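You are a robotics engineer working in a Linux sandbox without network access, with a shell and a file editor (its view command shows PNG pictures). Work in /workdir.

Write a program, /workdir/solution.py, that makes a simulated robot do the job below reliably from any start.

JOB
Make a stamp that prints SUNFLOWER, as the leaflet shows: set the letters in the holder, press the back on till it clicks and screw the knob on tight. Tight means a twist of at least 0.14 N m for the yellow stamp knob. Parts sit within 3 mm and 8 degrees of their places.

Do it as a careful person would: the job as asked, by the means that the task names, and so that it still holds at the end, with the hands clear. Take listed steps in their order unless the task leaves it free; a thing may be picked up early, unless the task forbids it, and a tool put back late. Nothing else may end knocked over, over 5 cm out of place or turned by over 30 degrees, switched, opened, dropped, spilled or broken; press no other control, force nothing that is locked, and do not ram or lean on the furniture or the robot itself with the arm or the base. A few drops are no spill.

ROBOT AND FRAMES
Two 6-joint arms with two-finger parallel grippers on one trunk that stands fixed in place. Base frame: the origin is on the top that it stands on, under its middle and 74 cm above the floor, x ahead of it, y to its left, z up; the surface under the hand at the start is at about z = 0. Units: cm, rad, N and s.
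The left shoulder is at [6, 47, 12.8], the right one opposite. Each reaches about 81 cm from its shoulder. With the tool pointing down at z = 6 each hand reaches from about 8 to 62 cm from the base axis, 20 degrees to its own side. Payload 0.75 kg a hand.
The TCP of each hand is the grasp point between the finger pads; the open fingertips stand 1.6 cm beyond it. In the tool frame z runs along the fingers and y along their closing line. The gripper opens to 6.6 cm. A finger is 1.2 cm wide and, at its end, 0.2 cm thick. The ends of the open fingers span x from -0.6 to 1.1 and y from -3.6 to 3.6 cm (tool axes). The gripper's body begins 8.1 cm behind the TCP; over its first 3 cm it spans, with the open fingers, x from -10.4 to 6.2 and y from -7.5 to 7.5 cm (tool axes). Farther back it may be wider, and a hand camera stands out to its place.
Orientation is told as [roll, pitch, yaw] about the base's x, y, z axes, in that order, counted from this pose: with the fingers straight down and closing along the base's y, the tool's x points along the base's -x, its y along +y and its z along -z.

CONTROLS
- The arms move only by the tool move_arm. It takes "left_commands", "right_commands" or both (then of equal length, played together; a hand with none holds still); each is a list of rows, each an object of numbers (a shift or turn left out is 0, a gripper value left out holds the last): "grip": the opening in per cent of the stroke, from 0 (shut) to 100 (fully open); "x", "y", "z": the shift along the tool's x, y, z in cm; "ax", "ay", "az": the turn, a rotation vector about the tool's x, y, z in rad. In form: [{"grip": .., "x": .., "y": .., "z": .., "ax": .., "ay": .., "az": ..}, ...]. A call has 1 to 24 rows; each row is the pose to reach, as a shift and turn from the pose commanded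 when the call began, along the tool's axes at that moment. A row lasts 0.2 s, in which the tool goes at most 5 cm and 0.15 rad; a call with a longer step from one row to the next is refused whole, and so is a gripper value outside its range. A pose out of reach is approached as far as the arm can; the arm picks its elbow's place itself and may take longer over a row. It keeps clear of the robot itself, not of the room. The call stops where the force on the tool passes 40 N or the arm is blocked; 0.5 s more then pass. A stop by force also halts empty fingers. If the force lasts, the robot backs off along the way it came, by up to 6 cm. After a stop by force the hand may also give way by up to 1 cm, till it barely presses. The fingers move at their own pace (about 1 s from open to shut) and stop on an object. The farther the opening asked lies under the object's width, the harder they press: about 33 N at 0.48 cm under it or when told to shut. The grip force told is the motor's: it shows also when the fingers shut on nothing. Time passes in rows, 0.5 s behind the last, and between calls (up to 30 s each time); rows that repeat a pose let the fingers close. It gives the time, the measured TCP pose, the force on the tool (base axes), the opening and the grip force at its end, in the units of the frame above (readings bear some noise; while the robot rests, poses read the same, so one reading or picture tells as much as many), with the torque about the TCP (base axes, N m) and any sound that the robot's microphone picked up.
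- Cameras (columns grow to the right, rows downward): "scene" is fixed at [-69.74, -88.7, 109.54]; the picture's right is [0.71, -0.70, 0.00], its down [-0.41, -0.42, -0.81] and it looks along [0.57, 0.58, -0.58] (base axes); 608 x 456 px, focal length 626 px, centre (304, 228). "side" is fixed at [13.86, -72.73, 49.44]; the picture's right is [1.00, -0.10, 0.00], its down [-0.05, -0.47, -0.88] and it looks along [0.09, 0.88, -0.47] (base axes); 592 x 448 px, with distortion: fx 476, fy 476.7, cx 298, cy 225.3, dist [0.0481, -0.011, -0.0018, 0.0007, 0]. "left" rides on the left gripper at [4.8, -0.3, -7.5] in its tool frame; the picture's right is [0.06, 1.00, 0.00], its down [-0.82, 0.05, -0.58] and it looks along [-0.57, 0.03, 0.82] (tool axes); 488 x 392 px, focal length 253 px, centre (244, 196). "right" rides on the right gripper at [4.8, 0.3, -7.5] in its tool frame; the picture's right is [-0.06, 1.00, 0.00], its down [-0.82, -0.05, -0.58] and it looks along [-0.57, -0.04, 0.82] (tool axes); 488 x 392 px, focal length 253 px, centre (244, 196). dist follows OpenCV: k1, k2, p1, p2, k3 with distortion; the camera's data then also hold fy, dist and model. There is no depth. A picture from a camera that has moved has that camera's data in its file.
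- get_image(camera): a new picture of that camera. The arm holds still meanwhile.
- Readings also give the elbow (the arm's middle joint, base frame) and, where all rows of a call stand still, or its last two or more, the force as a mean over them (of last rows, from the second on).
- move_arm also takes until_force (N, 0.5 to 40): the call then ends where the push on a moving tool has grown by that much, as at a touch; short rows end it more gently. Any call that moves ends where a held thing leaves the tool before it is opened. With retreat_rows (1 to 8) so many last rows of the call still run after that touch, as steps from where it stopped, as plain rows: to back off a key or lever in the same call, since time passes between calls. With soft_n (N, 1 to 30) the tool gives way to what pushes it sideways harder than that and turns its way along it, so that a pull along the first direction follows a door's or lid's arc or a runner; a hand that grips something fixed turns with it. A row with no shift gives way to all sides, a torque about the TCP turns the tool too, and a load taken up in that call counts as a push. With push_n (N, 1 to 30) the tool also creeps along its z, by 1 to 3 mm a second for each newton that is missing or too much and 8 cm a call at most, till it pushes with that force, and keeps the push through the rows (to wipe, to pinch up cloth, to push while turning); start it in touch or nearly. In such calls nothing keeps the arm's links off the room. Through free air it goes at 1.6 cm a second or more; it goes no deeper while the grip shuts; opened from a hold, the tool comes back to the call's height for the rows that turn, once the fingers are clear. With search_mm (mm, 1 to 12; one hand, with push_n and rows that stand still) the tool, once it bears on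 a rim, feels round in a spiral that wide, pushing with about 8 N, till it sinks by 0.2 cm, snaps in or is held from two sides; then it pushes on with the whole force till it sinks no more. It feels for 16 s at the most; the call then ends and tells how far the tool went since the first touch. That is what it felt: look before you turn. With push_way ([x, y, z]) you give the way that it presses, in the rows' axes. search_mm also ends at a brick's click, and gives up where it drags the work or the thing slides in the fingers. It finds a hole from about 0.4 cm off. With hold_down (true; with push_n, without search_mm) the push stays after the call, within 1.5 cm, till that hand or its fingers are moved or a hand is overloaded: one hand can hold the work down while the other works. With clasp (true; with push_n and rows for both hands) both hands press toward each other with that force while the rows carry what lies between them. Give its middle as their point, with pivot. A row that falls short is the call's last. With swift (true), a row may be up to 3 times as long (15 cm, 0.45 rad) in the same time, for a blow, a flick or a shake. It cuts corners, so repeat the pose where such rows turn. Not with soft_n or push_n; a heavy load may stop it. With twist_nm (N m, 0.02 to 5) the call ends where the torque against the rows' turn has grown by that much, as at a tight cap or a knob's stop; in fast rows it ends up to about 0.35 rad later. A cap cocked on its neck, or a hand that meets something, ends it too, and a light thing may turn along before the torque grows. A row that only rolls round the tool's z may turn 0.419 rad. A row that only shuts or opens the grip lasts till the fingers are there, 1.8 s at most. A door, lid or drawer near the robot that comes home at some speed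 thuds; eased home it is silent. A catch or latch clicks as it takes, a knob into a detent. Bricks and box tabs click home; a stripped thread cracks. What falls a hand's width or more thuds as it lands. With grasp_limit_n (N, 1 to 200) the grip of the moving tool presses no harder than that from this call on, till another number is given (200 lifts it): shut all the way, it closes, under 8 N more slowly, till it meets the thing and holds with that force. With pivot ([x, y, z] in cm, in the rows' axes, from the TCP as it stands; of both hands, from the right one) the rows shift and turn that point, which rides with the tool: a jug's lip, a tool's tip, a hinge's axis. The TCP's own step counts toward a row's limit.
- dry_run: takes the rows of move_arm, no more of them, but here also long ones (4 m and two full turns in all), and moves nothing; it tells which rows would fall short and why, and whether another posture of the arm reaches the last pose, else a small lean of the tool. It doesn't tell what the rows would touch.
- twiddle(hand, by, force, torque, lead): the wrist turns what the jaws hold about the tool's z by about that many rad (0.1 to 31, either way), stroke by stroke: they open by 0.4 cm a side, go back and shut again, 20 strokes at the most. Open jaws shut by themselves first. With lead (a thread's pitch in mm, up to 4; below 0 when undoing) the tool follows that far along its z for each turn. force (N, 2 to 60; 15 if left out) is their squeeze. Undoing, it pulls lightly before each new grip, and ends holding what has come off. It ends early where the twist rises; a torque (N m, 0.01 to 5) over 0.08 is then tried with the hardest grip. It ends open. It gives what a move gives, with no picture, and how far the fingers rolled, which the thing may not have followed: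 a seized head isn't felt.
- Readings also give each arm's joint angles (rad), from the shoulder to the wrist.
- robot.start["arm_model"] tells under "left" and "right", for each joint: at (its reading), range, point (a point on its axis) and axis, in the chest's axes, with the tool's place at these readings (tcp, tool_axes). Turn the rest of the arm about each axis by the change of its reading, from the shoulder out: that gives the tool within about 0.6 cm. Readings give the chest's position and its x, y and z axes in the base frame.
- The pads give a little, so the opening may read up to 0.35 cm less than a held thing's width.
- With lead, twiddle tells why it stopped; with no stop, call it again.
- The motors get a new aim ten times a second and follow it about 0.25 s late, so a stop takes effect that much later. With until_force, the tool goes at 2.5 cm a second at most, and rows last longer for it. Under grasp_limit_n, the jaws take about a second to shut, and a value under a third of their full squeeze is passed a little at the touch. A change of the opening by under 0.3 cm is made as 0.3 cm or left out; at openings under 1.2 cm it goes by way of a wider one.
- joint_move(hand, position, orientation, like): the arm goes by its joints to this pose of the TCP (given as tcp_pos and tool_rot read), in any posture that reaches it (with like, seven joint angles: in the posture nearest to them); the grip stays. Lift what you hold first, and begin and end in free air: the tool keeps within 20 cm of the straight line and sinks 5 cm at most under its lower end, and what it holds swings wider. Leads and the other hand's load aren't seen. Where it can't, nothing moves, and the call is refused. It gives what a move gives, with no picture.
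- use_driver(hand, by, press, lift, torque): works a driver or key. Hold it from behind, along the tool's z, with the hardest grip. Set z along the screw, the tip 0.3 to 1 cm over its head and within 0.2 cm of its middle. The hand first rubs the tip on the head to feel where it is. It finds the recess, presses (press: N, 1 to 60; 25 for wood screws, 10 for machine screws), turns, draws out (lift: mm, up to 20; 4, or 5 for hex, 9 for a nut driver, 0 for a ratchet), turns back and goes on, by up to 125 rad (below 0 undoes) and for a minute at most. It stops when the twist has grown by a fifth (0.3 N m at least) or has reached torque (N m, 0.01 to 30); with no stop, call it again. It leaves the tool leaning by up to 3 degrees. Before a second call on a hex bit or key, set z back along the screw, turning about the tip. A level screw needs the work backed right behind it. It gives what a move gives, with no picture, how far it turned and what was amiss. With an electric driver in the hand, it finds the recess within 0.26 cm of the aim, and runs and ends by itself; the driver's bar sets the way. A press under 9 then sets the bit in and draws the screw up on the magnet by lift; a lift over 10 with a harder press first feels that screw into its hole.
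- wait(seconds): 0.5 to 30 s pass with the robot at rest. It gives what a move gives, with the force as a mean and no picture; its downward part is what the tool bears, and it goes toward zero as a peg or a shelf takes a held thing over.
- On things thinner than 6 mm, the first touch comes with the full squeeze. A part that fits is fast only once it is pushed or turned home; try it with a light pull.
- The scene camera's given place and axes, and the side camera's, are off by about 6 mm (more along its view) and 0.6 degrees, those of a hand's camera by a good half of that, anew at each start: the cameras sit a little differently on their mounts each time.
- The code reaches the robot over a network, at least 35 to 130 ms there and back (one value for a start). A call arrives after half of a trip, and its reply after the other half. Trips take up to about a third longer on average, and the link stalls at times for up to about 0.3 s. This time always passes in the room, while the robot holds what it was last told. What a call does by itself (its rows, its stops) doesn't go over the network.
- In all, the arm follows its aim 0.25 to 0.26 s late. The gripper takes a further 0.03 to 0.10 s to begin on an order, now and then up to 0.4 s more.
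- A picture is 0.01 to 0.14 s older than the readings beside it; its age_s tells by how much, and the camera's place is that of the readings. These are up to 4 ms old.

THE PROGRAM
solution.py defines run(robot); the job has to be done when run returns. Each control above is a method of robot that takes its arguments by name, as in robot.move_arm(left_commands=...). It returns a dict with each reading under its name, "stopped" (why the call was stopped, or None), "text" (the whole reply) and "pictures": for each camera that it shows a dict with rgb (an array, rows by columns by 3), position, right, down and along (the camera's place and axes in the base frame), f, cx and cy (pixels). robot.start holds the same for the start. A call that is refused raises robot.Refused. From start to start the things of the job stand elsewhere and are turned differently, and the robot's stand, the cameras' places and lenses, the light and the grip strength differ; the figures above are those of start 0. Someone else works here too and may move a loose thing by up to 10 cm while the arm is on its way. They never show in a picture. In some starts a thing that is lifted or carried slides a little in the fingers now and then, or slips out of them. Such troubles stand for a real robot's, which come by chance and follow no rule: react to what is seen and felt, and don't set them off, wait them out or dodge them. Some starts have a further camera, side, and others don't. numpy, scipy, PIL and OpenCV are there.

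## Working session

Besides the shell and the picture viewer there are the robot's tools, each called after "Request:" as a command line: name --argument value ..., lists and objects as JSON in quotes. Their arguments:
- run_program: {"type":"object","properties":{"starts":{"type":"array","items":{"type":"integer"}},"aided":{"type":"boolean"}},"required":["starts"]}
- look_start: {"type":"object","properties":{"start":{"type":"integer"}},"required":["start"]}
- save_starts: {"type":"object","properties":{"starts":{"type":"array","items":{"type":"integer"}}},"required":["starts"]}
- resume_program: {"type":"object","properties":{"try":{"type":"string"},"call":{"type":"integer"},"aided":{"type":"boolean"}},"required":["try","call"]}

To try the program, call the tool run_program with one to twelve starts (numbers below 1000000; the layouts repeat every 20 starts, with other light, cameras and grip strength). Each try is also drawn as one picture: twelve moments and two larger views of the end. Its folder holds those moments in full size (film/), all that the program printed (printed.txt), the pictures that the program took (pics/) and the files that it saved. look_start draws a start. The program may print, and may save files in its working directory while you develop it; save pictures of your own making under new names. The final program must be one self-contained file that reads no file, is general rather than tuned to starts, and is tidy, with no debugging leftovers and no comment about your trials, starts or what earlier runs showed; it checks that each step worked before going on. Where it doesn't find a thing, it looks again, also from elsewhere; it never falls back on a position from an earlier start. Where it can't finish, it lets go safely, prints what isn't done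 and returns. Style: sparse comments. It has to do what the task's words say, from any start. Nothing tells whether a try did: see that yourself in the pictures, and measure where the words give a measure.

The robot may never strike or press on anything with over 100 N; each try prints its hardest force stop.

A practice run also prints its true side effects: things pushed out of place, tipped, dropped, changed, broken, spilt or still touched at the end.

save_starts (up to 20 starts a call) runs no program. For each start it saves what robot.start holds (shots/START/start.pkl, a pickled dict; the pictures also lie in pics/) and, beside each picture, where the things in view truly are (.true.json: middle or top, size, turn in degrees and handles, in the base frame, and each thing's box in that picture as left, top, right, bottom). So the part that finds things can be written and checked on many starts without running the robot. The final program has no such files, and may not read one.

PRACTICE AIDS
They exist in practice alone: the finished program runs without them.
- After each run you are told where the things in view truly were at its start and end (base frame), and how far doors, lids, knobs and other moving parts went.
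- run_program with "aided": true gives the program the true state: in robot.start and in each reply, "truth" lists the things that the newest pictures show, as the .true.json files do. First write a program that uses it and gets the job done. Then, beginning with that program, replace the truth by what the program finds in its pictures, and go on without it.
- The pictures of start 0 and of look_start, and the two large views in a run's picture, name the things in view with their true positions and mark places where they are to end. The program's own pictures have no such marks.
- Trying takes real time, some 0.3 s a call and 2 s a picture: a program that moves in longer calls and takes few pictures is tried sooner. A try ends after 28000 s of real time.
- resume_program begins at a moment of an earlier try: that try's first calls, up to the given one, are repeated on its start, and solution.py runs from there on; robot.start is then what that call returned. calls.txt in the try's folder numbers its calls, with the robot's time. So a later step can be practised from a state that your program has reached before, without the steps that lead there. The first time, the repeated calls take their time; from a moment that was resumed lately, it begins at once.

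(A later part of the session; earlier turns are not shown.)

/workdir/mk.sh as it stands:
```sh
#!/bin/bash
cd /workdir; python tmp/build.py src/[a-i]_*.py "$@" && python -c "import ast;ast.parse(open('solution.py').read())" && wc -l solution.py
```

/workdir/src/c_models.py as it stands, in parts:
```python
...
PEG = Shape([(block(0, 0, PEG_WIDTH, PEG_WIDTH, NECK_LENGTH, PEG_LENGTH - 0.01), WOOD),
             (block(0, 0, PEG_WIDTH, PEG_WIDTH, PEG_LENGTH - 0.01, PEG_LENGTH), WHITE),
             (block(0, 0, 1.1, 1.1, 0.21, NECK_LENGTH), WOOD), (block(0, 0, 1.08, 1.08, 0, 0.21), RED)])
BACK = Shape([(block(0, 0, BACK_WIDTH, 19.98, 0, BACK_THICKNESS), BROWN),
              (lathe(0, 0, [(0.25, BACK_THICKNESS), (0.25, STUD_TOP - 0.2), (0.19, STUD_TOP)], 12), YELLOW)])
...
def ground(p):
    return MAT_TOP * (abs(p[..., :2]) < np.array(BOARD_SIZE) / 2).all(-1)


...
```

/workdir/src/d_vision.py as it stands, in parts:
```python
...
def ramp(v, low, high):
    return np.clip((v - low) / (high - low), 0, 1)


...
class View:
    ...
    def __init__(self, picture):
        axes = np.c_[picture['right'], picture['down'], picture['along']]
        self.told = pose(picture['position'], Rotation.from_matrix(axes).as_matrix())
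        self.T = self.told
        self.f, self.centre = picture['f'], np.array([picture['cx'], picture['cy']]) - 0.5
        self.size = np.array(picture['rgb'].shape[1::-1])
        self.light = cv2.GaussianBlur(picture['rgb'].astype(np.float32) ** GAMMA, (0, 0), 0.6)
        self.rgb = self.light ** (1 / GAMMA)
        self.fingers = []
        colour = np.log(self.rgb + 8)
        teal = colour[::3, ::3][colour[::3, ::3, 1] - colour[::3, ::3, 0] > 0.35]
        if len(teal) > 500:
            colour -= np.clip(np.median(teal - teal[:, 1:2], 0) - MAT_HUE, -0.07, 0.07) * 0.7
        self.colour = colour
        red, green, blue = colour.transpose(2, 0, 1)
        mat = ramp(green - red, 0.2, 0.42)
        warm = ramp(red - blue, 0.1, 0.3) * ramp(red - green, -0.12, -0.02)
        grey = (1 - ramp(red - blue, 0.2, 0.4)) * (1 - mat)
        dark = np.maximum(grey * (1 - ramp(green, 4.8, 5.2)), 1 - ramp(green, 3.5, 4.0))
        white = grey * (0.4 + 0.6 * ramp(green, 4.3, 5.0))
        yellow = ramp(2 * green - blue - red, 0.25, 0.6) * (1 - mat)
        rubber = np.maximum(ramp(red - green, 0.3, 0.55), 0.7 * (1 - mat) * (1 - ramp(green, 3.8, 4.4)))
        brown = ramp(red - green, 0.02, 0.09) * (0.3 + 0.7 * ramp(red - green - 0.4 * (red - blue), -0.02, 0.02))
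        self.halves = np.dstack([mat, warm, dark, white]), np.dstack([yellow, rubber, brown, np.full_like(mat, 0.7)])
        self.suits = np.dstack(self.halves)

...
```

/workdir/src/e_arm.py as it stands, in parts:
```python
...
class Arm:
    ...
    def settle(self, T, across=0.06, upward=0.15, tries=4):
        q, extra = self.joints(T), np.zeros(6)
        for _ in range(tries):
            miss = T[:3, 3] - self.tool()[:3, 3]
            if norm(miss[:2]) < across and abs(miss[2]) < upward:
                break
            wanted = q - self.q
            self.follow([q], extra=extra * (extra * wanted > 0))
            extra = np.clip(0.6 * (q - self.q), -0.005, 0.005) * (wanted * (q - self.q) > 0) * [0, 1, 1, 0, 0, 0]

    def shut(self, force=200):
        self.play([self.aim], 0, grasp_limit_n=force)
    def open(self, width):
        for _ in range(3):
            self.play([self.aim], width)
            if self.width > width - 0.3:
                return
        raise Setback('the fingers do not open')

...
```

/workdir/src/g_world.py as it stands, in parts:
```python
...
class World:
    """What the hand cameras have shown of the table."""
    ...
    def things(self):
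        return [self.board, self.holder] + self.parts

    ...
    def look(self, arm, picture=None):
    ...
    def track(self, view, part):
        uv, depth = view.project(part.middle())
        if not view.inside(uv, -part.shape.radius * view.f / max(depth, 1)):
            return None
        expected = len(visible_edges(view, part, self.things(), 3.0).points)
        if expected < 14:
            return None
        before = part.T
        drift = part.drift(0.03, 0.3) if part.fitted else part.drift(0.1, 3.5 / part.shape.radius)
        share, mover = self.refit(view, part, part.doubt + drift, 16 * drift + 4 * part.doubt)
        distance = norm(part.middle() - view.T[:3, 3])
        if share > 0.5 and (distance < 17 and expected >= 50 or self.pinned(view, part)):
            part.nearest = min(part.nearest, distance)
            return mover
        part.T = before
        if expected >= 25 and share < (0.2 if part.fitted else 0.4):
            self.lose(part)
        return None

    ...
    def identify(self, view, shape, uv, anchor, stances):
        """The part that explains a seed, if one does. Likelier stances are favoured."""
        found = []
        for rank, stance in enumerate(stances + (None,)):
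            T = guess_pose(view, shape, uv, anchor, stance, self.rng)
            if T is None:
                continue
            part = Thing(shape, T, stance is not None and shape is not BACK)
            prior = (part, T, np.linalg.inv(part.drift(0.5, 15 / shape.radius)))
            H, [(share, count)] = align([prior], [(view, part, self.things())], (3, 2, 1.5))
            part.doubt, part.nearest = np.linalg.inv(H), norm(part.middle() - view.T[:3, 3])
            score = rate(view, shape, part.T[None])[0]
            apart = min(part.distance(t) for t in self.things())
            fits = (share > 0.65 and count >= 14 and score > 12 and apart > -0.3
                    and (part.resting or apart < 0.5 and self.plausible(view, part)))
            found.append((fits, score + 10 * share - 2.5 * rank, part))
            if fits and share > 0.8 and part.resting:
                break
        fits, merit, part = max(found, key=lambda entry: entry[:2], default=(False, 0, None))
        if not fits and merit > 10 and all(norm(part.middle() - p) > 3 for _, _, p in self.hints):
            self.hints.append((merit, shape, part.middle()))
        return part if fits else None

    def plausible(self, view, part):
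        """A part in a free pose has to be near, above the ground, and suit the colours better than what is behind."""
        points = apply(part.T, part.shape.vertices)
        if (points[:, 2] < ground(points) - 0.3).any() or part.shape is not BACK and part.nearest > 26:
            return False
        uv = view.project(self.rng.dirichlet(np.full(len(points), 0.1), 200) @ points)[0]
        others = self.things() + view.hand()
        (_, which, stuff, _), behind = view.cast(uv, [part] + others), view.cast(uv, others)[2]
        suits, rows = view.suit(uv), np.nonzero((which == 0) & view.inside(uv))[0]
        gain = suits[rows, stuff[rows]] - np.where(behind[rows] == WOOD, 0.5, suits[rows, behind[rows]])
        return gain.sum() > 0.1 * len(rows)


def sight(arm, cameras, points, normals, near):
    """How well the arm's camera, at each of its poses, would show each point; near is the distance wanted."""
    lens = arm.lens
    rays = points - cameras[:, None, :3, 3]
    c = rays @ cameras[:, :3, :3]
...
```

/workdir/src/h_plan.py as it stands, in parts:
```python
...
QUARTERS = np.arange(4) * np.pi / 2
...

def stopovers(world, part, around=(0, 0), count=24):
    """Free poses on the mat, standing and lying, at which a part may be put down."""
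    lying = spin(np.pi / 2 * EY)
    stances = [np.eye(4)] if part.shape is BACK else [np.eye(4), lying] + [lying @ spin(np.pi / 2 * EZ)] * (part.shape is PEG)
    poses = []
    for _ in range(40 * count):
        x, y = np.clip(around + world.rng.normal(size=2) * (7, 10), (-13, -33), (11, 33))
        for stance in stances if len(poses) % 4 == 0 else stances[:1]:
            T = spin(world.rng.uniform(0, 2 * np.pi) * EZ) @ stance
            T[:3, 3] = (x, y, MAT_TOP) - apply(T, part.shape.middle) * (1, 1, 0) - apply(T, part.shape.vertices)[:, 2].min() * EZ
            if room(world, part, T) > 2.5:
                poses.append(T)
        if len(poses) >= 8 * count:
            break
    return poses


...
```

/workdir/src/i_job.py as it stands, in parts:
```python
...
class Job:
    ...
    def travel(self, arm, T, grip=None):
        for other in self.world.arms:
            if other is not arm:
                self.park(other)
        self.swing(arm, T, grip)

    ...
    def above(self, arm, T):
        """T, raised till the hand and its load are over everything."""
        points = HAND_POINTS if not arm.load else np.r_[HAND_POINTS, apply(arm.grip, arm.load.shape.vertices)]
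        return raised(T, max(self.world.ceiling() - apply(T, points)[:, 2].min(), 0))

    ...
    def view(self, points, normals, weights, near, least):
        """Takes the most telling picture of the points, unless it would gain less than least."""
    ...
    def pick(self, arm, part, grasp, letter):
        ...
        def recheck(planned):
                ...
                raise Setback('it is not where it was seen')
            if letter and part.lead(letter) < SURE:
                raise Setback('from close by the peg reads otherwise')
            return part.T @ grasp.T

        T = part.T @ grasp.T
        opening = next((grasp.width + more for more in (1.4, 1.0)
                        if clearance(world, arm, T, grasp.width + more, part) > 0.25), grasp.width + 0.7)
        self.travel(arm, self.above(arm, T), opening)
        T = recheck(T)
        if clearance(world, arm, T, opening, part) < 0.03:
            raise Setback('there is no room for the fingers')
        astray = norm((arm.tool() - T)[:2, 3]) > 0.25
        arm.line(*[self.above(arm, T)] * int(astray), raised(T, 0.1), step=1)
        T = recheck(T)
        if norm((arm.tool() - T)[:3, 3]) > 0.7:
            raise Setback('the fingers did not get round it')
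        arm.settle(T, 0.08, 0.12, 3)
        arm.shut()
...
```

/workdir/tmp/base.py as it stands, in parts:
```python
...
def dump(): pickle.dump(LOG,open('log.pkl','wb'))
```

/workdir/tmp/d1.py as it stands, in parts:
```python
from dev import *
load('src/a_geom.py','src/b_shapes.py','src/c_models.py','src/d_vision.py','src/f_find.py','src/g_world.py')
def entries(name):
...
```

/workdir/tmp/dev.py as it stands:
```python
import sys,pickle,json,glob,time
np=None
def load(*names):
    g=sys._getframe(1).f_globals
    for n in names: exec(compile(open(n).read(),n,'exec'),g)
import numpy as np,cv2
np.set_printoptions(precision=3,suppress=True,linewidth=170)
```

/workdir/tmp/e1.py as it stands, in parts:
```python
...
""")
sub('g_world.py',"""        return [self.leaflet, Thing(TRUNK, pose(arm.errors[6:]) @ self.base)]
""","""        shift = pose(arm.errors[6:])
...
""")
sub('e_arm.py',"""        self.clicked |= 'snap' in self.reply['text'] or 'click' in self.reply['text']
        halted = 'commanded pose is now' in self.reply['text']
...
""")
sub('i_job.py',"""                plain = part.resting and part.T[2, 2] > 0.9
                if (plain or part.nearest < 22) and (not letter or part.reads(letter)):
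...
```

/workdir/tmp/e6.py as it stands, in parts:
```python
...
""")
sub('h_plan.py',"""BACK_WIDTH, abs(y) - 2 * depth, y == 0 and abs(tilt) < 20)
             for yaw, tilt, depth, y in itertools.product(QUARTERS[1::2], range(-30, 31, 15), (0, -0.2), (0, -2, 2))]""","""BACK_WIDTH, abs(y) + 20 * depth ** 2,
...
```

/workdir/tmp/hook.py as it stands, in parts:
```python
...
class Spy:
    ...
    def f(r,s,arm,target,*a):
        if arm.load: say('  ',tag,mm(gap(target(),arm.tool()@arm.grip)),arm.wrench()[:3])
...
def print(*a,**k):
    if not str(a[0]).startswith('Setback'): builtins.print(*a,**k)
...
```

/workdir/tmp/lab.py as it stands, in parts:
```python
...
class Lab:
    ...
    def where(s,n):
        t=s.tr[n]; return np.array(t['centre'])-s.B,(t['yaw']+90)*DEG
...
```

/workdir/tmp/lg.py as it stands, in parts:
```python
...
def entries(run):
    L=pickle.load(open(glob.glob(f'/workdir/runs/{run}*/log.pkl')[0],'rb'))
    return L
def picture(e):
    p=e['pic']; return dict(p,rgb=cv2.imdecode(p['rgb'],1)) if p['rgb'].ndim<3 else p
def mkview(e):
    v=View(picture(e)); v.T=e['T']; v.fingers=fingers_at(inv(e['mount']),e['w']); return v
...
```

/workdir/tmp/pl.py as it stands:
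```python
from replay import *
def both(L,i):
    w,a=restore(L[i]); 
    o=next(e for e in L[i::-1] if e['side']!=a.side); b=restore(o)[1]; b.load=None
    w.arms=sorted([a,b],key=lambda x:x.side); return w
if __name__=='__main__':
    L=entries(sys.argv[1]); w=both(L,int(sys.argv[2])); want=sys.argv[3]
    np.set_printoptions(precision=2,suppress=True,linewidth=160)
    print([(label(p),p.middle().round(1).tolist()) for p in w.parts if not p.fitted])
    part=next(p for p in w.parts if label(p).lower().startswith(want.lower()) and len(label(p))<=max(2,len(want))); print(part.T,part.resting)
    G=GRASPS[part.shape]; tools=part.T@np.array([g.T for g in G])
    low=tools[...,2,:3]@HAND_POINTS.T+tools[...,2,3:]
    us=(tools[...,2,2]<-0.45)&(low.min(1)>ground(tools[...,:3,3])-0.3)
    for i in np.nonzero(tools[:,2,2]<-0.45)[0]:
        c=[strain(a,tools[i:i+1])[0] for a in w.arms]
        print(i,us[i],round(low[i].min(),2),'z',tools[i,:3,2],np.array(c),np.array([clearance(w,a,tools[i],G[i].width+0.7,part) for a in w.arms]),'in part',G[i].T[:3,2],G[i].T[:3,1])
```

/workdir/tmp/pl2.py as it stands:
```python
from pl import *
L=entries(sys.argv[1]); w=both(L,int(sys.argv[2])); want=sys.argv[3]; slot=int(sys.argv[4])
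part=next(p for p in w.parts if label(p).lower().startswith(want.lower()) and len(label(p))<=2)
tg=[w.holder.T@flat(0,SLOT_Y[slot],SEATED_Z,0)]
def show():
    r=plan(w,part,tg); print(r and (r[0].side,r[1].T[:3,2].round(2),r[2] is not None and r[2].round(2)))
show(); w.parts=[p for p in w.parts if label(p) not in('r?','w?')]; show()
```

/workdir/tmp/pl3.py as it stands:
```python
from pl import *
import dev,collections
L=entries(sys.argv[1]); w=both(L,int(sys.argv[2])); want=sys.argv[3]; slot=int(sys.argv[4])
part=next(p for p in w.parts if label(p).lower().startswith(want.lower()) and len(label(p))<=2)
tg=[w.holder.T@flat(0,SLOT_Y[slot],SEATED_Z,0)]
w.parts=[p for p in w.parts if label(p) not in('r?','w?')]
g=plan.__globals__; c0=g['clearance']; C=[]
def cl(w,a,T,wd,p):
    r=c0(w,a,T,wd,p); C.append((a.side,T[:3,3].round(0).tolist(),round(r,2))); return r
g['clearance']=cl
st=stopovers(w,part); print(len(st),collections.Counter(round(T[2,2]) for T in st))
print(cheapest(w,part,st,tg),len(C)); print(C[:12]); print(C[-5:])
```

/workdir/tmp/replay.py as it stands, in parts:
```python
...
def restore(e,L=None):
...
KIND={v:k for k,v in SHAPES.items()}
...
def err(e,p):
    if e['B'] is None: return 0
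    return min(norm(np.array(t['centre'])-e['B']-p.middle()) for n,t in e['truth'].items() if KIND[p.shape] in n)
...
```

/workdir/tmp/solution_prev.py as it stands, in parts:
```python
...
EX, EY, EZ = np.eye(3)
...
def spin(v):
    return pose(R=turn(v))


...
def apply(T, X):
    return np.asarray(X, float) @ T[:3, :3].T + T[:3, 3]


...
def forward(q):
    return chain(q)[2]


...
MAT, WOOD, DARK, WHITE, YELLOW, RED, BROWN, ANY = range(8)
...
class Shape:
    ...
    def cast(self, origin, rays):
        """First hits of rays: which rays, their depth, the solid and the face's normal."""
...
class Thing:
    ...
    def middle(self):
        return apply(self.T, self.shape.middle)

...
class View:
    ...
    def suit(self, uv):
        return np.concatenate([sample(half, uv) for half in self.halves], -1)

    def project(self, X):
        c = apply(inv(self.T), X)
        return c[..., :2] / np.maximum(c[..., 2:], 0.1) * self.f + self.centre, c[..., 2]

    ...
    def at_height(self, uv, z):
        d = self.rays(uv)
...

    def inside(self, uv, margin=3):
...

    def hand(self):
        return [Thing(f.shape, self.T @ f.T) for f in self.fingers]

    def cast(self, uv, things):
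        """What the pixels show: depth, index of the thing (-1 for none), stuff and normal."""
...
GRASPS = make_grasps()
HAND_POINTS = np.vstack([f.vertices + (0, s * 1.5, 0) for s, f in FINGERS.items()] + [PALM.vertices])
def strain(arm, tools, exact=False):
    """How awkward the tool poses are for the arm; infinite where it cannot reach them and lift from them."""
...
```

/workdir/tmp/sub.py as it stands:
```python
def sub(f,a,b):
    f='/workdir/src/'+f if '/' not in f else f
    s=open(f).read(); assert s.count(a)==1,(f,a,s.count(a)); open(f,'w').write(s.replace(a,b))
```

```bash
cd /workdir; cat >> tmp/pl3.py <<'E'
G=GRASPS[PEG]; poses=np.array([part.T]+st+tg); tools=poses[:,None]@np.array([g.T for g in G])
low = tools[..., 2, :3] @ HAND_POINTS.T + tools[..., 2, 3:]
usable = (tools[..., 2, 2] < -0.45) & (low.min(2) > ground(tools[..., :3, 3]) - 0.3)
usable[-1]&=[g.final for g in G]
for a in w.arms:
    c=np.full(usable.shape,np.inf); c[usable]=strain(a,tools[usable]); f=np.isfinite(c); print(a.side,f[0].sum(),f[-1].sum(),f[1:-1].sum(1).mean(),a.errors.round(3),a.rest.round(2))
    print(np.nonzero(f[0])[0]); print([(i,round(poses[i][2,2]),poses[i][2,0].round(),(f[i]&f[0]).sum()) for i in range(1,len(poses)-1) if poses[i][2,2]<.5][:12])
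E
python tmp/pl3.py 022_start8 -1 l 4 | cut -c1-700
```

```text
192 Counter({1: 135, 0: 57})
None 0
[]
[]
left 24 24 48.494791666666664 [-0.011  0.004 -0.009  0.029  0.02  -0.05  -0.827 -1.654 -0.019] [-0.08 -0.06 -0.11  0.   -0.   -0.  ]
[ 57  58  59  60  61  62  63  64  65  66  67  68 216 217 218 219 220 221 222 223 224 227 228 229]
[(6, 0, np.float64(-1.0), np.int64(0)), (7, 0, np.float64(-0.0), np.int64(0)), (18, 0, np.float64(-1.0), np.int64(0)), (22, 0, np.float64(-1.0), np.int64(0)), (23, 0, np.float64(-0.0), np.int64(0)), (34, 0, np.float64(-1.0), np.int64(0)), (38, 0, np.float64(-1.0), np.int64(0)), (39, 0, np.float64(-0.0), np.int64(0)), (42, 0, np.float64(-0.0), np.int64(0)), (46, 0, np.float64(-1.0), np.int64(0)), (47, 0, np.float64(-0.0), np.int64(0)), (54, 0, np.float64(-1.0), np.int64(0))]
right 0 3 15.515625 [ 0.006  0.012 -0.005 -0.021 -0.024 -0.048 -1.567 -1.556  0.138] [-0.05 -0.07  0.01  0.   -0.    0.  ]
[]
[(6, 0, np.float64(-1.0), np.int64(0)), (7, 0, np.float64(-0.0), np.int64(0)), (18, 0, np.float64(-1.0), np.int64(0)), (22, 0, np.float64(-1.0), np.int64(0)), (23, 0, np.float64(-0.0), np.int64(0)), (34, 0, np.float64(-1.0), np.int64(0)), (38, 0, np.float64(-1.0), np.int64(0)), (39, 0, np.float64(-0.0), np.int64(0)), (42, 0, np.float64(-0.0), np.int64(0)), (46, 0, np.float64(-1.0), np.int64(0)), (47, 0, np.float64(-0.0), np.int64(0)), (54, 0, np.float64(-1.0), np.int64(0))]
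```

```bash
cd /workdir; cat > tmp/e2.py <<'E'
import sys; sys.path.insert(0,'tmp')
from sub import sub
sub('h_plan.py',"""    lying = spin(np.pi / 2 * EY)
    stances = [np.eye(4)] if part.shape is BACK else [np.eye(4), lying] + [lying @ spin(np.pi / 2 * EZ)] * (part.shape is PEG)
    poses = []
""","""    lying = max((spin(np.pi / 2 * EY) @ spin(roll * EZ) for roll in QUARTERS), key=lambda T: T[2, :3] @ part.T[2, :3])
    stances, poses = [np.eye(4)] + [lying] * int(part.T[2, 2] < 0.9 and part.shape is not BACK), []
""")
sub('h_plan.py',"""        for stance in stances if len(poses) % 4 == 0 else stances[:1]:
""","""        for stance in stances:
""")
sub('h_plan.py',"""def stopovers(world, part, around=(0, 0), count=24):""","""def stopovers(world, part, around=(0, 0)):""")
sub('h_plan.py',"""range(40 * count)""","""range(1000)""")
sub('h_plan.py',"""len(poses) >= 8 * count""","""len(poses) >= 200""")
E
python tmp/e2.py; python tmp/pl2.py 022_start8 -1 l 4
cat > tmp/col.py <<'E'
from replay import *
import glob
R=[]
for run in ('020_start17','020_start3','022_start3','022_start8'):
    L=entries(run)
    for i,e in enumerate(L):
        v=mkview(e); sc=things(e); rng=np.random.default_rng(0)
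        for t,l in zip(sc[2:],e['labels']):
            if not v.inside(v.project(t.middle())[0]) or v.project(t.middle())[1]<1: continue
            points=apply(t.T,t.shape.vertices)
            uv=v.project(rng.dirichlet(np.full(len(points),0.1),200)@points)[0]
            others=[o for o in sc if o is not t]+v.hand()
            (_,which,stuff,_),behind=v.cast(uv,[t]+others),v.cast(uv,others)[2]
            suits,rows=v.suit(uv),np.nonzero((which==0)&v.inside(uv))[0]
            if len(rows)<40: continue
            own=suits[rows,stuff[rows]]; gain=own-np.where(behind[rows]==WOOD,.5,suits[rows,behind[rows]])
            R.append((run,i,l,err(e,t),len(rows),own.mean(),gain.mean(),norm(t.middle()-v.T[:3,3])))
pickle.dump(R,open('tmp/col.pkl','wb'))
T=[r for r in R if r[3]<.4]; F=[r for r in R if r[3]>1.2]
print(len(T),len(F))
for k in (5,6):
    print(np.percentile([r[k] for r in T],[0,.5,2,10,50]).round(2),np.percentile([r[k] for r in F],[0,25,50,75,90,100]).round(2))
for r in sorted(T,key=lambda r:r[6])[:12]: print(r[:3],np.round(r[3:],2))
print()
for r in F[:60:3]: print(r[:3],np.round(r[3:],2))
E
python tmp/col.py
```

```text
('left', array([0.  , 0.97, 0.26]), array([[ -0.8 ,  -0.  ,   0.6 ,   1.03],
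       [ -0.6 ,  -0.  ,  -0.8 , -10.48],
       [  0.  ,  -1.  ,   0.  ,   1.63],
       [  0.  ,   0.  ,   0.  ,   1.  ]]))
('left', array([0.  , 0.97, 0.26]), array([[ 0.97,  0.  ,  0.25,  3.86],
       [-0.25,  0.  ,  0.97, 21.71],
       [ 0.  , -1.  ,  0.  ,  1.64],
       [ 0.  ,  0.  ,  0.  ,  1.  ]]))
1740 21
[0.11 0.29 0.45 0.7  0.95] [0.   0.04 0.07 0.71 0.98 0.99]
[-0.36 -0.17  0.02  0.4   0.76] [-1.   -0.93 -0.84  0.21  0.56  0.58]
('020_start17', 54, 'L') [ 0.06 64.    0.61 -0.36 12.29]
('020_start3', 64, 'u?') [  0.11 200.     0.17  -0.33  27.42]
('020_start17', 33, 'N') [ 0.08 67.    0.64 -0.31 12.02]
('020_start17', 46, 'F') [ 0.06 72.    0.65 -0.3  12.05]
('020_start17', 26, 'U') [ 0.06 80.    0.69 -0.27 12.1 ]
('022_start3', 14, 'u?') [  0.07 200.     0.26  -0.24  18.39]
('022_start3', 13, 'u?') [  0.09 200.     0.28  -0.22  29.19]
('022_start8', 66, 'l?') [  0.06 139.     0.29  -0.21  21.66]
('020_start17', 68, 'W') [ 0.07 84.    0.7  -0.21 12.03]
('020_start17', 75, 'E') [ 0.09 73.    0.64 -0.16 12.28]
('020_start3', 46, 'u?') [  0.07 200.     0.37  -0.13  21.33]
('020_start3', 154, 'W') [ 0.05 73.    0.68 -0.13 11.44]

('020_start3', 53, 'l?') [  3.43 200.     0.9    0.4   25.43]
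('022_start3', 5, 'E') [  1.28 195.     0.97   0.57  22.9 ]
('022_start3', 8, 'E') [  1.41 191.     0.99   0.56  21.08]
('022_start8', 8, 'r?') [  7.24 122.     0.04  -0.48  18.56]
('022_start8', 13, 'w?') [ 9.62 77.    0.   -1.   29.51]
('022_start8', 26, 'w?') [ 7.12 54.    0.11 -0.87 17.55]
('022_start8', 38, 'w?') [  5.05 198.     0.14  -0.56  18.29]
```

```bash
cd /workdir; cat > tmp/e3.py <<'E'
import sys; sys.path.insert(0,'tmp')
from sub import sub
sub('g_world.py',"""        points = apply(part.T, part.shape.vertices)
        if (points[:, 2] < ground(points) - 0.3).any() or part.shape is not BACK and part.nearest > 26:
            return False
        uv = view.project(self.rng.dirichlet(np.full(len(points), 0.1), 200) @ points)[0]
        others = self.things() + view.hand()
        (_, which, stuff, _), behind = view.cast(uv, [part] + others), view.cast(uv, others)[2]
        suits, rows = view.suit(uv), np.nonzero((which == 0) & view.inside(uv))[0]
        gain = suits[rows, stuff[rows]] - np.where(behind[rows] == WOOD, 0.5, suits[rows, behind[rows]])
        return gain.sum() > 0.1 * len(rows)
""","""        points = apply(part.T, part.shape.vertices)
        if (points[:, 2] < ground(points) - 0.3).any() or part.shape is not BACK and part.nearest > 26:
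            return False
        return self.contrast(view, part, 0.5) > 0.1

    def contrast(self, view, part, on_wood=0):
        \"\"\"How much better the colours suit the part than what is behind it.\"\"\"
        points = apply(part.T, part.shape.vertices)
        uv = view.project(self.rng.dirichlet(np.full(len(points), 0.1), 200) @ points)[0]
        others = [t for t in self.things() if t is not part] + view.hand()
        (_, which, stuff, _), behind = view.cast(uv, [part] + others), view.cast(uv, others)[2]
        suits, rows = view.suit(uv), np.nonzero((which == 0) & view.inside(uv))[0]
        gain = suits[rows, stuff[rows]] - np.where(behind[rows] == WOOD, on_wood, suits[rows, behind[rows]])
        return gain.sum() / max(len(rows), 50)
""")
sub('g_world.py',"""                    and (part.resting or apart < 0.5 and self.plausible(view, part)))
""","""                    and (self.contrast(view, part) > -0.35 if part.resting else apart < 0.5 and self.plausible(view, part)))
""")
sub('g_world.py',"""        distance = norm(part.middle() - view.T[:3, 3])
        if share > 0.5 and""","""        distance = norm(part.middle() - view.T[:3, 3])
        if not part.fitted and self.contrast(view, part) < -0.5:
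            share = 0
        if share > 0.5 and""")
E
python tmp/e3.py; cat > tmp/sd.py <<'E'
from replay import *
L=entries(sys.argv[1]); g=World.identify.__globals__
for i in map(int,sys.argv[2:]):
    e=L[i]; w,a=restore(e); w.parts=[p for p in w.parts if err(e,p)<1]
    _id=World.identify; al=g['align']; rt=g['rate']
    def ident(s,v,shape,uv,an,st):
        print(' seed',KIND[shape],uv.round(),v.at_height(uv,1).round(1))
        def al2(m,*a):
            r=al(m,*a); p=m[0][0]; print('     ',p.resting,r[1][0].round(2),'score',rt(v,shape,p.T[None]).round(1),'err',round(err(e,p),2),'con',round(s.contrast(v,p),2)); return r
        g['align']=al2
        r=_id(s,v,shape,uv,an,st); g['align']=al; print('   ->',r is not None); return r
    World.identify=ident; print(i); w.look(a,picture(e)); World.identify=_id
E
python tmp/sd.py 022_start8 6 7 8 | head -60
```

```text
6
 seed peg [436.  59.] [ 3.4 10.5  1. ]
      True [ 0.16 22.  ] score [0.3] err 4.59 con -0.96
      True [0. 0.] score [5.1] err 9.47 con -0.88
      False [ 0.26 23.  ] score [8.9] err 8.82 con -0.92
   -> False
 seed peg [252. 247.] [-6.2 -5.8  1. ]
      True [ 0.52 28.  ] score [9.2] err 9.86 con -0.96
      True [1. 1.] score [9.5] err 9.91 con -1.0
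      False [ 0.68 13.  ] score [12.6] err 9.79 con -0.68
   -> False
 seed peg [213. 384.] [-10.  -38.2   1. ]
      True [0.07 2.  ] score [4.5] err 7.81 con -0.3
      True [0.3 3. ] score [5.] err 15.21 con 0.99
      False [0.21 8.  ] score [11.2] err 8.73 con -0.21
   -> False
 seed peg [255. 384.] [ -3.1 -37.9   1. ]
      True [0.14 3.  ] score [4.2] err 3.09 con -0.17
      True [0.33 3.  ] score [4.9] err 12.63 con 1.0
      False [0.6 9. ] score [5.3] err 4.58 con 0.3
   -> False
 seed peg [ 81. 127.] [-18.8   5.    1. ]
      True [ 0.64 72.  ] score [11.3] err 0.06 con 0.22
      True [ 0.18 24.  ] score [0.3] err 2.24 con 0.43
      False [ 0.48 56.  ] score [13.3] err 2.13 con 0.91
   -> False
7
 seed peg [464.  66.] [ 3.5 10.5  1. ]
      True [ 0.12 15.  ] score [2.] err 4.85 con -0.84
      True [0.02 1.  ] score [2.7] err 9.45 con -0.06
      False [0.07 3.  ] score [7.5] err 9.44 con -0.05
   -> False
 seed peg [239. 208.] [-7.7  0.4  1. ]
      True [ 0.79 57.  ] score [6.] err 4.47 con -0.45
      True [0.5 1. ] score [11.8] err 9.89 con -1.0
      False [ 1. 67.] score [15.9] err 6.97 con -0.53
   -> False
 seed peg [253. 274.] [-6.1 -6.9  1. ]
      True [ 0.79 55.  ] score [11.5] err 8.78 con -0.97
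      True [1. 1.] score [14.2] err 8.19 con -0.08
      False [ 0.51 46.  ] score [7.4] err 7.43 con -0.81
   -> False
 seed back [ 66. 138.] [-18.6   5.2   1. ]
      False [0.11 7.  ] score [-0.4] err 26.57 con 0.0
      False [ 0.3 16. ] score [2.8] err 37.27 con 0.0
   -> False
 seed back [ 64. 139.] [-18.8   5.1   1. ]
      False [0.04 2.  ] score [1.6] err 37.46 con 0.0
      False [ 0.22 12.  ] score [2.3] err 36.95 con 0.01
   -> False
 seed peg [ 64. 141.] [-18.8   5.    1. ]
      True [ 0.77 64.  ] score [10.2] err 0.06 con 0.33
      True [ 0.24 32.  ] score [0.3] err 2.22 con 0.41
      False [ 0.57 60.  ] score [13.6] err 4.05 con 0.99
   -> False
8
 seed peg [438.  59.] [ 3.4 10.5  1. ]
      True [ 0.16 22.  ] score [-1.8] err 4.56 con -0.97
      True [0. 0.] score [5.1] err 9.46 con -0.94
      False [0.07 4.  ] score [11.1] err 9.51 con -0.95
```

```bash
cd /workdir; cat > tmp/e4.py <<'E'
import sys; sys.path.insert(0,'tmp')
from sub import sub
sub('d_vision.py',"""        warm = ramp(red - blue, 0.1, 0.3) * ramp(red - green, -0.12, -0.02)
""","""        warm = np.maximum(ramp(red - blue, 0.1, 0.3), 0.8 * ramp(red, 5.42, 5.54)) * ramp(red - green, -0.12, -0.02)
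""")
E
python tmp/e4.py; python tmp/sd.py 022_start8 6 7 | grep -A4 "seed peg.*-18"; cat > tmp/mv.py <<'E'
from lg import *
np.set_printoptions(precision=1,suppress=True,linewidth=170)
for run in sys.argv[1:]:
  M=pickle.load(open(f'runs/{run}/moves.pkl','rb'))
  for side in('left','right'):
    ms=[m for m in M if m['side']==side and 'feel_in' not in m['who'] and 'bear' not in m['who']]
    if len(ms)<10: continue
    print(run,side,len(ms),'drag',ms[-1]['drag'].T.ravel())
    for j in range(6):
        out=[]
        for kind in('swing','line','settle'):
          for sg in(1,-1):
            v=[]
            for m in ms:
                k='settle' if 'settle' in m['who'] else 'swing' if 'swing' in m['who'] else 'line'
                if k!=kind: continue
                d=m['q1'][j]-m['q0'][j]; o=m['orders'][:,j]
                if sg*d<(0.001 if kind=='settle' else 0.004) or (len(o)>2 and sg*(o[-1]-o[-3])<0): continue
                far=norm(forward(m['q1'])[:2,3])-45
                sag=np.array([0, 20 + 0.65 * far, 6.7, 0, -0.5, 0]); fr=np.array([3.2, 20 + 0.33 * far, 7.5, 2.5, 3.3, 4])
                v.append(1000*(o[-1]-m['q1'][j])-(sg*fr[j]-sag[j]))
            out.append(f'{np.median(v):5.1f}±{1.48*np.median(abs(v-np.median(v))):3.1f}({len(v):2d})' if len(v)>2 else ' '*13)
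        print('  ',j,' '.join(out))
E
python tmp/mv.py 022_start3 022_start8
```

```text
 seed peg [ 81. 127.] [-18.8   5.    1. ]
      True [ 0.64 72.  ] score [11.7] err 0.06 con 0.27
      True [ 0.19 26.  ] score [0.6] err 2.24 con 0.48
      False [ 0.65 71.  ] score [11.6] err 0.05 con 0.29
   -> False
--
 seed peg [ 64. 141.] [-18.8   5.    1. ]
      True [ 0.76 63.  ] score [10.2] err 0.06 con 0.34
      True [ 0.26 36.  ] score [0.6] err 2.23 con 0.43
      False [ 0.56 67.  ] score [12.4] err 4.3 con 0.91
   -> False
022_start3 left 69 drag [-0.4  3.4 -1.3  1.6  1.3  0.2  0.6 -0.5  0.7  0.5 -0.2  0.6]
   0   0.3±2.7(10)  -0.8±1.9(12)                              -1.6±1.3( 4)  -0.6±0.7( 4)
   1  -3.6±3.6( 9)  -2.7±2.7( 9)  -3.2±2.1(16)  -2.6±1.7( 8)  -5.2±1.8( 7)              
   2   1.6±3.2(13)   0.9±3.7( 9)   2.4±4.6(20)   4.5±5.9(10)   2.2±2.0( 3)   4.2±3.4( 7)
   3  -2.7±1.4(10)  -1.3±3.4( 9)  -1.6±1.1( 7)  -1.9±0.5( 3)  -2.2±1.6( 5)  -0.3±2.9( 6)
   4  -2.8±3.0( 9)  -2.0±2.3(10)  -3.3±5.8(10)  -0.8±3.5(21)  -3.8±3.1( 6)  -0.6±3.7( 5)
   5  -0.8±1.9( 9)   0.8±3.2(13)  -1.1±4.4( 8)  -2.1±3.7( 9)  -1.7±4.4( 6)  -1.4±3.9( 7)
022_start3 right 123 drag [-0.2  2.   0.4 -0.8 -1.2 -0.1 -0.6  0.8  0.3  1.1  1.3  0.2]
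   0  -0.6±1.0(14)   1.0±1.3(11)                              -0.5±0.3( 7)   1.5±0.1( 3)
   1  -1.1±1.4(15)  -2.2±4.2(11)  -2.8±1.5(23)  -0.6±4.3(17)  -2.9±2.5( 9)  -1.8±1.5(14)
   2  -1.1±4.0(12)   1.2±2.4(11)  -0.9±2.1(27)  -0.3±3.2(18)  -0.6±3.4(20)  -0.2±4.5(15)
   3   1.8±4.5( 9)   0.5±1.3(14)   0.5±2.5(19)   2.8±3.9(13)  -0.7±1.6(12)   1.7±3.4(17)
   4   0.6±2.3(11)  -1.1±3.2(15)   2.1±4.5(17)  -2.5±4.3(36)  -1.4±2.6(11)  -0.2±3.0(24)
   5   0.7±2.8(15)   0.7±2.6(11)  -2.6±2.7(15)   2.3±2.9(25)  -0.3±3.2(14)   2.6±2.1(15)
022_start8 left 130 drag [-0.3  4.2  0.1  0.4 -1.6  0.6 -0.9  0.6  0.9  1.5  2.1  0.5]
   0  -1.3±1.5(19)   1.5±2.2(20)  -3.8±1.2( 5)   1.4±0.6( 4)  -2.3±2.3( 5)   4.0±1.2( 9)
   1  -4.4±2.5(15)  -2.1±4.8(21)  -3.6±1.5(28)  -1.1±2.6(15)  -2.3±2.8(10)  -1.5±3.4(10)
   2   0.0±1.9(20)  -0.5±3.3(20)  -1.0±2.9(31)  -1.2±1.9(16)  -2.4±3.2( 8)   1.2±3.5(13)
   3   1.4±2.1(17)  -2.2±2.6(19)  -3.3±4.2(13)  -0.2±4.0(17)  -1.8±4.9(12)  -3.6±0.4( 9)
   4   3.2±4.4(17)   0.3±2.2(22)   2.1±2.3(16)  -0.1±3.3(40)  -0.5±2.8(12)   0.3±2.6(15)
   5  -0.0±3.7(20)  -0.4±1.8(21)  -3.8±3.4(21)   2.5±5.2(15)  -2.8±5.2( 6)   3.5±2.8(13)
022_start8 right 16 drag [-0.   0.8  3.9 -0.9  0.3 -0.1 -0.6 -1.3  2.8  1.6  2.   0.9]
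   0   0.4±0.7( 4)   0.4±0.7( 4)                                                        
   1  -1.9±4.4( 4)  -0.4±2.0( 4)  -5.8±1.9( 3)                                          
   2  -0.3±2.1( 4)  -3.8±5.4( 3)                -0.6±3.9( 3)                            
   3  -0.1±3.6( 4)  -0.1±0.8( 3)                                                        
   4   1.7±1.1( 4)  -3.1±3.9( 4)   0.4±0.3( 3)                                          
   5   0.6±0.1( 3)   1.5±2.7( 5)                 1.6±0.6( 3)                            
```

```bash
cd /workdir; cat > tmp/mv2.py <<'E'
from lg import *
np.set_printoptions(precision=1,suppress=True,linewidth=170)
S={j:[] for j in range(6)}
for run in sys.argv[1:]:
  M=pickle.load(open(f'runs/{run}/moves.pkl','rb'))
  for side in('left','right'):
    ms=[m for m in M if m['side']==side and 'feel_in' not in m['who'] and 'bear' not in m['who']]
    for j in range(6):
        seq=[]
        for m in ms:
            k='settle' if 'settle' in m['who'] else 'swing' if 'swing' in m['who'] else 'line'
            d=m['q1'][j]-m['q0'][j]; o=m['orders'][:,j]; sg=np.sign(d)
            if abs(d)<(0.0015 if k=='settle' else 0.004) or (len(o)>2 and (sg*np.diff(o[1:])<-1e-4).any() and k=='line') or len(o)>2 and sg*(o[-1]-o[-3])<0: continue
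            far=norm(forward(m['q1'])[:2,3])-45
            sag=np.array([0, 20 + 0.65 * far, 6.7, 0, -0.5, 0]); fr=np.array([3.2, 20 + 0.33 * far, 7.5, 2.5, 3.3, 4])
            seq.append((k,sg,m['q1'][j],1000*(o[-1]-m['q1'][j])-(sg*fr[j]-sag[j]),1000*abs(d),m['call'],m['q1']))
        S[j].append(seq)
for j in range(3):
    for same in(1,-1):
        out=[]
        for lo,hi in((0,.005),(.005,.02),(.02,.06),(.06,.2),(.2,9)):
            D=[]
            for seq in S[j]:
                for a in range(len(seq)):
                    for b in range(a+1,min(a+8,len(seq))):
                        if seq[a][1]*seq[b][1]==same and lo<=abs(seq[a][2]-seq[b][2])<hi: D.append(seq[a][3]-seq[b][3])
            out.append(f'{1.48*np.median(np.abs(D))/1.414:4.1f}({len(D):3d})' if D else '')
        print(j,same,*out)
    for lo,hi in((1.5,3),(3,6),(6,12),(12,30),(30,100),(100,9999)):
        v=[(s[3]-np.median([x[3] for x in seq if x[1]==s[1]]))*s[1] for seq in S[j] for s in seq if lo<=s[4]<hi]
        print(f'   step {lo}-{hi}: {np.median(v):.1f}±{np.std(v):.1f} ({len(v)})',end='')
    print()
M=pickle.load(open(f'runs/{sys.argv[1]}/moves.pkl','rb'))
n=0
for m in M:
    if 'settle' in m['who'] and n<40:
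        n+=1; print(m['call'],m['side'][0],'order-q0',1000*(m['orders'][-1]-m['q0']),'moved',1000*(m['q1']-m['q0']))
E
python tmp/mv2.py 022_start3 022_start8 | head -42
```

```text
0 1  1.1( 35)  1.9( 23)  2.3( 44)  1.8( 67)  1.9(196)
0 -1  2.5( 18)  5.4( 13)  3.1( 42)  2.5( 71)  2.4(268)
   step 1.5-3: 0.0±1.7 (17)   step 3-6: -0.9±1.0 (7)   step 6-12: -0.0±2.8 (9)   step 12-30: -2.2±0.6 (2)   step 30-100: -0.7±1.4 (11)   step 100-9999: 0.3±2.2 (81)
1 1  2.3( 42)  2.9( 39)  2.9(125)  2.3(145)  2.8(373)
1 -1  2.5( 49)  2.2( 67)  3.5(100)  2.7(151)  3.0(414)
   step 1.5-3: -0.8±10.1 (13)   step 3-6: 0.1±2.4 (26)   step 6-12: -0.3±1.7 (12)   step 12-30: 0.2±2.9 (22)   step 30-100: -0.4±3.4 (66)   step 100-9999: 0.3±3.1 (92)
2 1  4.5( 47)  3.2( 55)  3.0(120)  3.4(199)  3.1(427)
2 -1  3.2( 53)  4.0( 86)  3.6(116)  3.2(198)  3.5(463)
   step 1.5-3: -2.8±3.6 (11)   step 3-6: 0.1±3.2 (21)   step 6-12: -0.7±2.4 (31)   step 12-30: -1.5±3.9 (13)   step 30-100: -0.1±3.5 (84)   step 100-9999: 0.4±3.6 (108)
8 r order-q0 [  5.4 -42.    8.  -13.4 -20.8  -2.8] moved [  2.7  -1.4   9.   -8.1 -14.9   0. ]
9 r order-q0 [ -1.5 -34.8 -16.1  -5.3  -1.3  -2.8] moved [-0.  -0.3 -2.1 -0.   0.  -2. ]
20 r order-q0 [  1.8 -53.8 -14.9  -4.8  -9.3   7.5] moved [ 0.6 -3.1 -4.5 -5.8 -3.4  7. ]
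21 r order-q0 [ -0.  -51.3   4.    5.7  -4.4  -5.5] moved [ 0.  -4.5  4.5 -0.  -5.4 -3. ]
22 r order-q0 [ -0.2   1.3 -14.9   5.7   9.9  -0.4] moved [-0.3  2.5 -0.4  3.9  8.5  0. ]
23 r order-q0 [  0.9 -15.5 -11.6  -1.1  -9.1  -0.4] moved [ 0.2  0.9 -5.5  0.1  0.1  0. ]
50 r order-q0 [ -6.8   1.6  -4.8  10.9   8.9 -15.3] moved [ -5.    3.6   0.3   6.9   2.4 -12. ]
51 r order-q0 [  5.6 -41.1  -6.7   2.9   6.5  -1.8] moved [ 3.  -1.8 -0.2  0.   1.8 -3. ]
67 r order-q0 [  0.2 -39.8  -7.2  -6.6  -7.1  -8.7] moved [-0.1  0.3 -0.2 -5.1 -4.3 -9. ]
84 r order-q0 [  2.  -60.   12.7   2.2 -21.3  12.9] moved [  0.4 -11.2  10.4   1.1  -9.3   7. ]
85 r order-q0 [  0.9   4.7   3.2  -1.5 -12.    5.4] moved [  1.4   5.5   8.6  -1.1 -10.1  10. ]
86 r order-q0 [ -3.4   1.  -23.    2.2   7.5 -11.8] moved [-0.   4.5 -7.1 -0.   5.1 -5. ]
96 r order-q0 [ -3.2 -13.3 -17.9   9.4  -5.7   7. ] moved [-1.5  0.3 -1.1  6.8 -4.5  0. ]
98 r order-q0 [ -3.   -5.6   4.2   0.4 -11.8   5.4] moved [-0.1  0.3  0.  -0.  -0.1  2. ]
99 r order-q0 [ -2.6 -10.1   6.8   0.5 -11.7  -1.7] moved [-0.   0.1  8.6  0.  -5.4  0. ]
100 r order-q0 [ -2.6 -12.3 -20.3   0.4  -6.3  -1.7] moved [-0.2  0.1 -2.6 -1.  -3.5  0. ]
133 l order-q0 [  6.2 -27.5   5.5  -1.3  -4.5   5.9] moved [ 6.2  0.8  3.8 -0.4 -3.5  7. ]
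134 l order-q0 [ -7.1 -32.6 -11.2   0.    3.6 -10.4] moved [-2.8 -0.1  0.2  0.6  0.2 -5. ]
168 r order-q0 [  1.5   0.5 -20.6  -7.1   2.8  14.8] moved [-0.6  0.5  0.5 -1.6 -0.8  6. ]
169 r order-q0 [  3.1   0.8 -24.7  -5.5   5.9   8.8] moved [ 0.8  1.2 -5.9 -2.3 -0.4  3. ]
184 l order-q0 [ -5.3  -0.4 -15.4   9.4  -6.4 -17.1] moved [-1.9  4.6 -6.5  7.  -1.6 -9. ]
185 l order-q0 [  0.3 -43.2   6.9  -0.1  -2.9  -8.1] moved [ 0.4 -2.1  3.8 -1.8 -3.1 -2. ]
193 l order-q0 [ -1.1   2.7 -22.6   1.4   5.9  11. ] moved [  0.5   8.4 -10.3   1.2   5.1   5. ]
197 l order-q0 [-4.4 -3.4 -6.3  1.4  3.2  2.2] moved [-2.2  0.7  0.4 -0.1  0.   0. ]
198 l order-q0 [ 3.4 -5.6 -9.4  1.6  3.2  2.2] moved [ 0.1  3.  -1.6  2.1  7.3  1. ]
199 l order-q0 [  3.  -52.    1.9  -5.2  -9.6  -2.2] moved [ 1.5 -0.7 -0.1 -2.2 -2.8 -1. ]
218 r order-q0 [ -0.8 -49.3   4.2   6.1  -8.9   9.5] moved [ 0.1 -7.3  3.4  0.  -3.6  5. ]
221 r order-q0 [  4.  -24.   -2.5  -6.7  -9.4  12. ] moved [  3.5   0.    2.4 -11.2  -6.8  12. ]
223 r order-q0 [ -2.2 -45.2   4.    6.   -5.3  -7. ] moved [ 0.  -3.2  1.4  5.1 -0.3 -7. ]
224 r order-q0 [-2.3 -3.   4.1 -6.1 -5.   8.2] moved [-0.6  0.3  1.8 -5.3  0.4  5. ]
243 l order-q0 [  6.2 -31.3 -19.7  -9.3   8.2   6.9] moved [  2.9   2.  -12.   -5.4   9.    2. ]
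246 l order-q0 [ -7.  -25.6 -21.7  18.5  16.2 -23.7] moved [ -2.6   0.6  -8.7  17.2  14.  -21. ]
248 l order-q0 [  1.   -6.9 -20.4  -3.9   5.1  -2.5] moved [  0.4   3.2 -10.4  -4.9   7.1   3. ]
```

```bash
cd /workdir; for r in 020_start17 022_start3 022_start8; do echo $r; grep "before\|felt" runs/$r/log.txt | awk '{printf "%s %s %s %s %s | ", $2,$3,$4,$5,$6; if ($3=="felt") print ""}'; done; grep -v "!!" runs/022_start3/log.txt | grep -v " look \|lower\|before\|felt" | cut -c1-130 | sed -n '4,32p'
```

```text
020_start17
c29 before [-0.5, -0.5, 16.8, | c30 felt [-0.6, 0.5, 7.8, | 
c56 before [-0.2, -0.3, 16.6, | c57 felt [-0.2, -0.2, 6.8, | 
c83 before [-0.4, 1.4, 15.7, | c84 felt [0.3, -0.3, 9.3, | 
c104 before [-0.1, 0.2, 18.2, | c105 felt [-0.2, -0.8, 8.3, | 
c152 before [0.2, 0.3, 16.4, | c154 felt [0.1, -1.2, 9.0, | 
c176 before [-0.0, -0.1, 17.3, | c177 felt [0.1, 0.7, 10.4, | 
c206 before [-0.5, 0.0, 17.5, | c207 felt [-0.0, 0.1, 9.9, | 
c233 before [0.4, 0.1, 17.4, | c234 felt [-0.5, -1.0, 10.6, | 
c257 before [0.4, -0.0, 17.3, | c258 felt [-0.7, 0.1, 9.2, | 
c275 before [0.0, 0.4, 14.1, | c276 felt [0.3, -0.2, 2.3, | 
022_start3
c23 before [-0.1, -0.7, 18.5, | c24 felt [0.3, 0.3, 7.4, | 
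c100 before [-0.2, -0.2, 16.9, | c101 felt [-0.5, -1.0, 7.2, | 
c120 before [-0.2, 0.1, 16.9, | c122 felt [0.2, 1.2, 9.3, | 
c146 before [0.4, -0.2, 19.0, | c148 felt [0.1, -0.8, 8.5, | 
c170 before [-0.2, 0.4, 17.6, | c171 felt [0.2, -0.6, 9.9, | 
c199 before [-0.1, -0.2, 16.8, | c200 felt [0.5, -0.0, 8.6, | 
c224 before [0.1, -0.3, 17.5, | c225 felt [-0.2, -0.3, 7.8, | 
c251 before [-0.1, -0.1, 16.5, | c252 felt [0.2, -0.5, 8.3, | 
c277 before [-0.2, -1.8, 15.5, | c278 felt [-0.3, -1.1, 8.6, | 
c295 before [-0.3, 0.3, 13.5, | c296 felt [0.5, -0.4, 2.1, | 
022_start8
c22 before [-0.1, 0.4, 17.5, | c23 felt [0.3, 0.1, 6.7, | 
c58 before [0.0, 0.6, 16.7, | c59 felt [-0.3, 0.3, 7.7, | 
c83 before [0.2, 0.5, 16.9, | c84 felt [-0.5, 0.8, 7.6, | 
c105 before [0.1, -0.5, 17.2, | c106 felt [0.6, -1.4, 10.3, | 
c151 before [-0.1, 0.4, 16.6, | c152 felt [-0.5, -0.1, 7.8, | 
c198 before [-0.3, 0.1, 16.8, | c199 felt [-0.3, -1.3, 9.5, | 
c218 before [0.3, 0.1, 17.6, | c219 felt [0.2, -1.7, 10.5, | 
c241 before [-0.4, 1.4, 14.7, | c242 felt [0.6, -0.1, 9.3, | 
  41.0 c28 >> set_letter 1
  41.0 c28 >> inspect l?
  50.7 c31 >> scan 8
  58.9 c34 >> scan 8
  62.6 c36 >> scan 8
  71.0 c39 >> scan 8
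  75.3 c41 >> inspect u?
  79.3 c43 PLAN u? [-18.62, -8.86, 0.75] up0.00 right pitch -15.01 cost 0.25 ('stop', [7.6, -16.2, 1.6], np.float64(0.0)) 1.4s
 104.2 c54    picked 1.39 [-0.6, -0.0, -0.9, -0.4, 14.4, -1.7]
 104.2 c54 >> put_down
 116.5 c62 PLAN u? [6.96, -14.3, 1.64] up0.00 right pitch 30.0 cost 0.25 ('stop', [11.0, -2.8, 0.9], np.float64(1.0)) 0.9s
 127.6 c70    picked 1.39 [0.3, -0.1, -0.4, -0.0, -23.4, -0.4]
 127.6 c70 >> put_down
 141.9 c79 PLAN U [10.76, -2.57, 3.05] up1.00 right pitch -14.88 cost 0.0 final 0.0s
 155.4 c89    picked 1.39 [0.5, -0.1, 0.0, -8.5, 12.7, 3.6]
 175.1 c105 >> set_letter 2
 175.1 c105 PLAN N [-14.4, -0.04, 3.04] up1.00 left pitch -14.91 cost 0.0 final 0.0s
 192.7 c113    picked 1.39 [0.6, -0.0, 0.4, 2.3, -1.4, -3.3]
 213.6 c126 >> set_letter 3
 213.6 c126 PLAN F [1.34, 32.0, 3.04] up1.00 left pitch -0.0 cost 0.0 final 0.0s
 234.0 c137    picked 1.39 [-0.1, -0.1, 0.3, 5.9, 4.1, -1.0]
 264.2 c152 >> set_letter 4
 264.2 c152 PLAN L [-5.9, -29.64, 3.04] up1.00 right pitch -15.02 cost 0.0 final 0.0s
 281.3 c160    picked 1.39 [-0.2, 0.2, -0.4, 9.2, -0.8, -3.9]
 303.8 c175 >> set_letter 5
 303.8 c175 >> inspect o?
 315.9 c179 PLAN O [3.01, 14.69, 3.03] up1.00 left pitch -14.94 cost 0.0 final 0.0s
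 327.7 c188    picked 1.39 [0.0, 0.1, -1.5, 9.5, -22.7, -6.4]
 347.1 c204 >> set_letter 6
```

```bash
cd /workdir; cat > tmp/e5.py <<'E'
import sys; sys.path.insert(0,'tmp')
from sub import sub
sub('e_arm.py',"""* [0, 1, 1, 0, 0, 0]
""","""* [0, 1, 1, 0, 0, 0]
            self.drag[0, 0] += np.clip(500 * (self.q[0] - q[0]), -2, 2)
""")
sub('i_job.py',"""        self.travel(arm, self.above(arm, T), opening)
        T = recheck(T)
""","""        arm.synced = False
        self.travel(arm, self.above(arm, T), opening)
        T = recheck(T)
""")
E
python tmp/e5.py; ./mk.sh tmp/hook.py
```

```text
1961 solution.py
```

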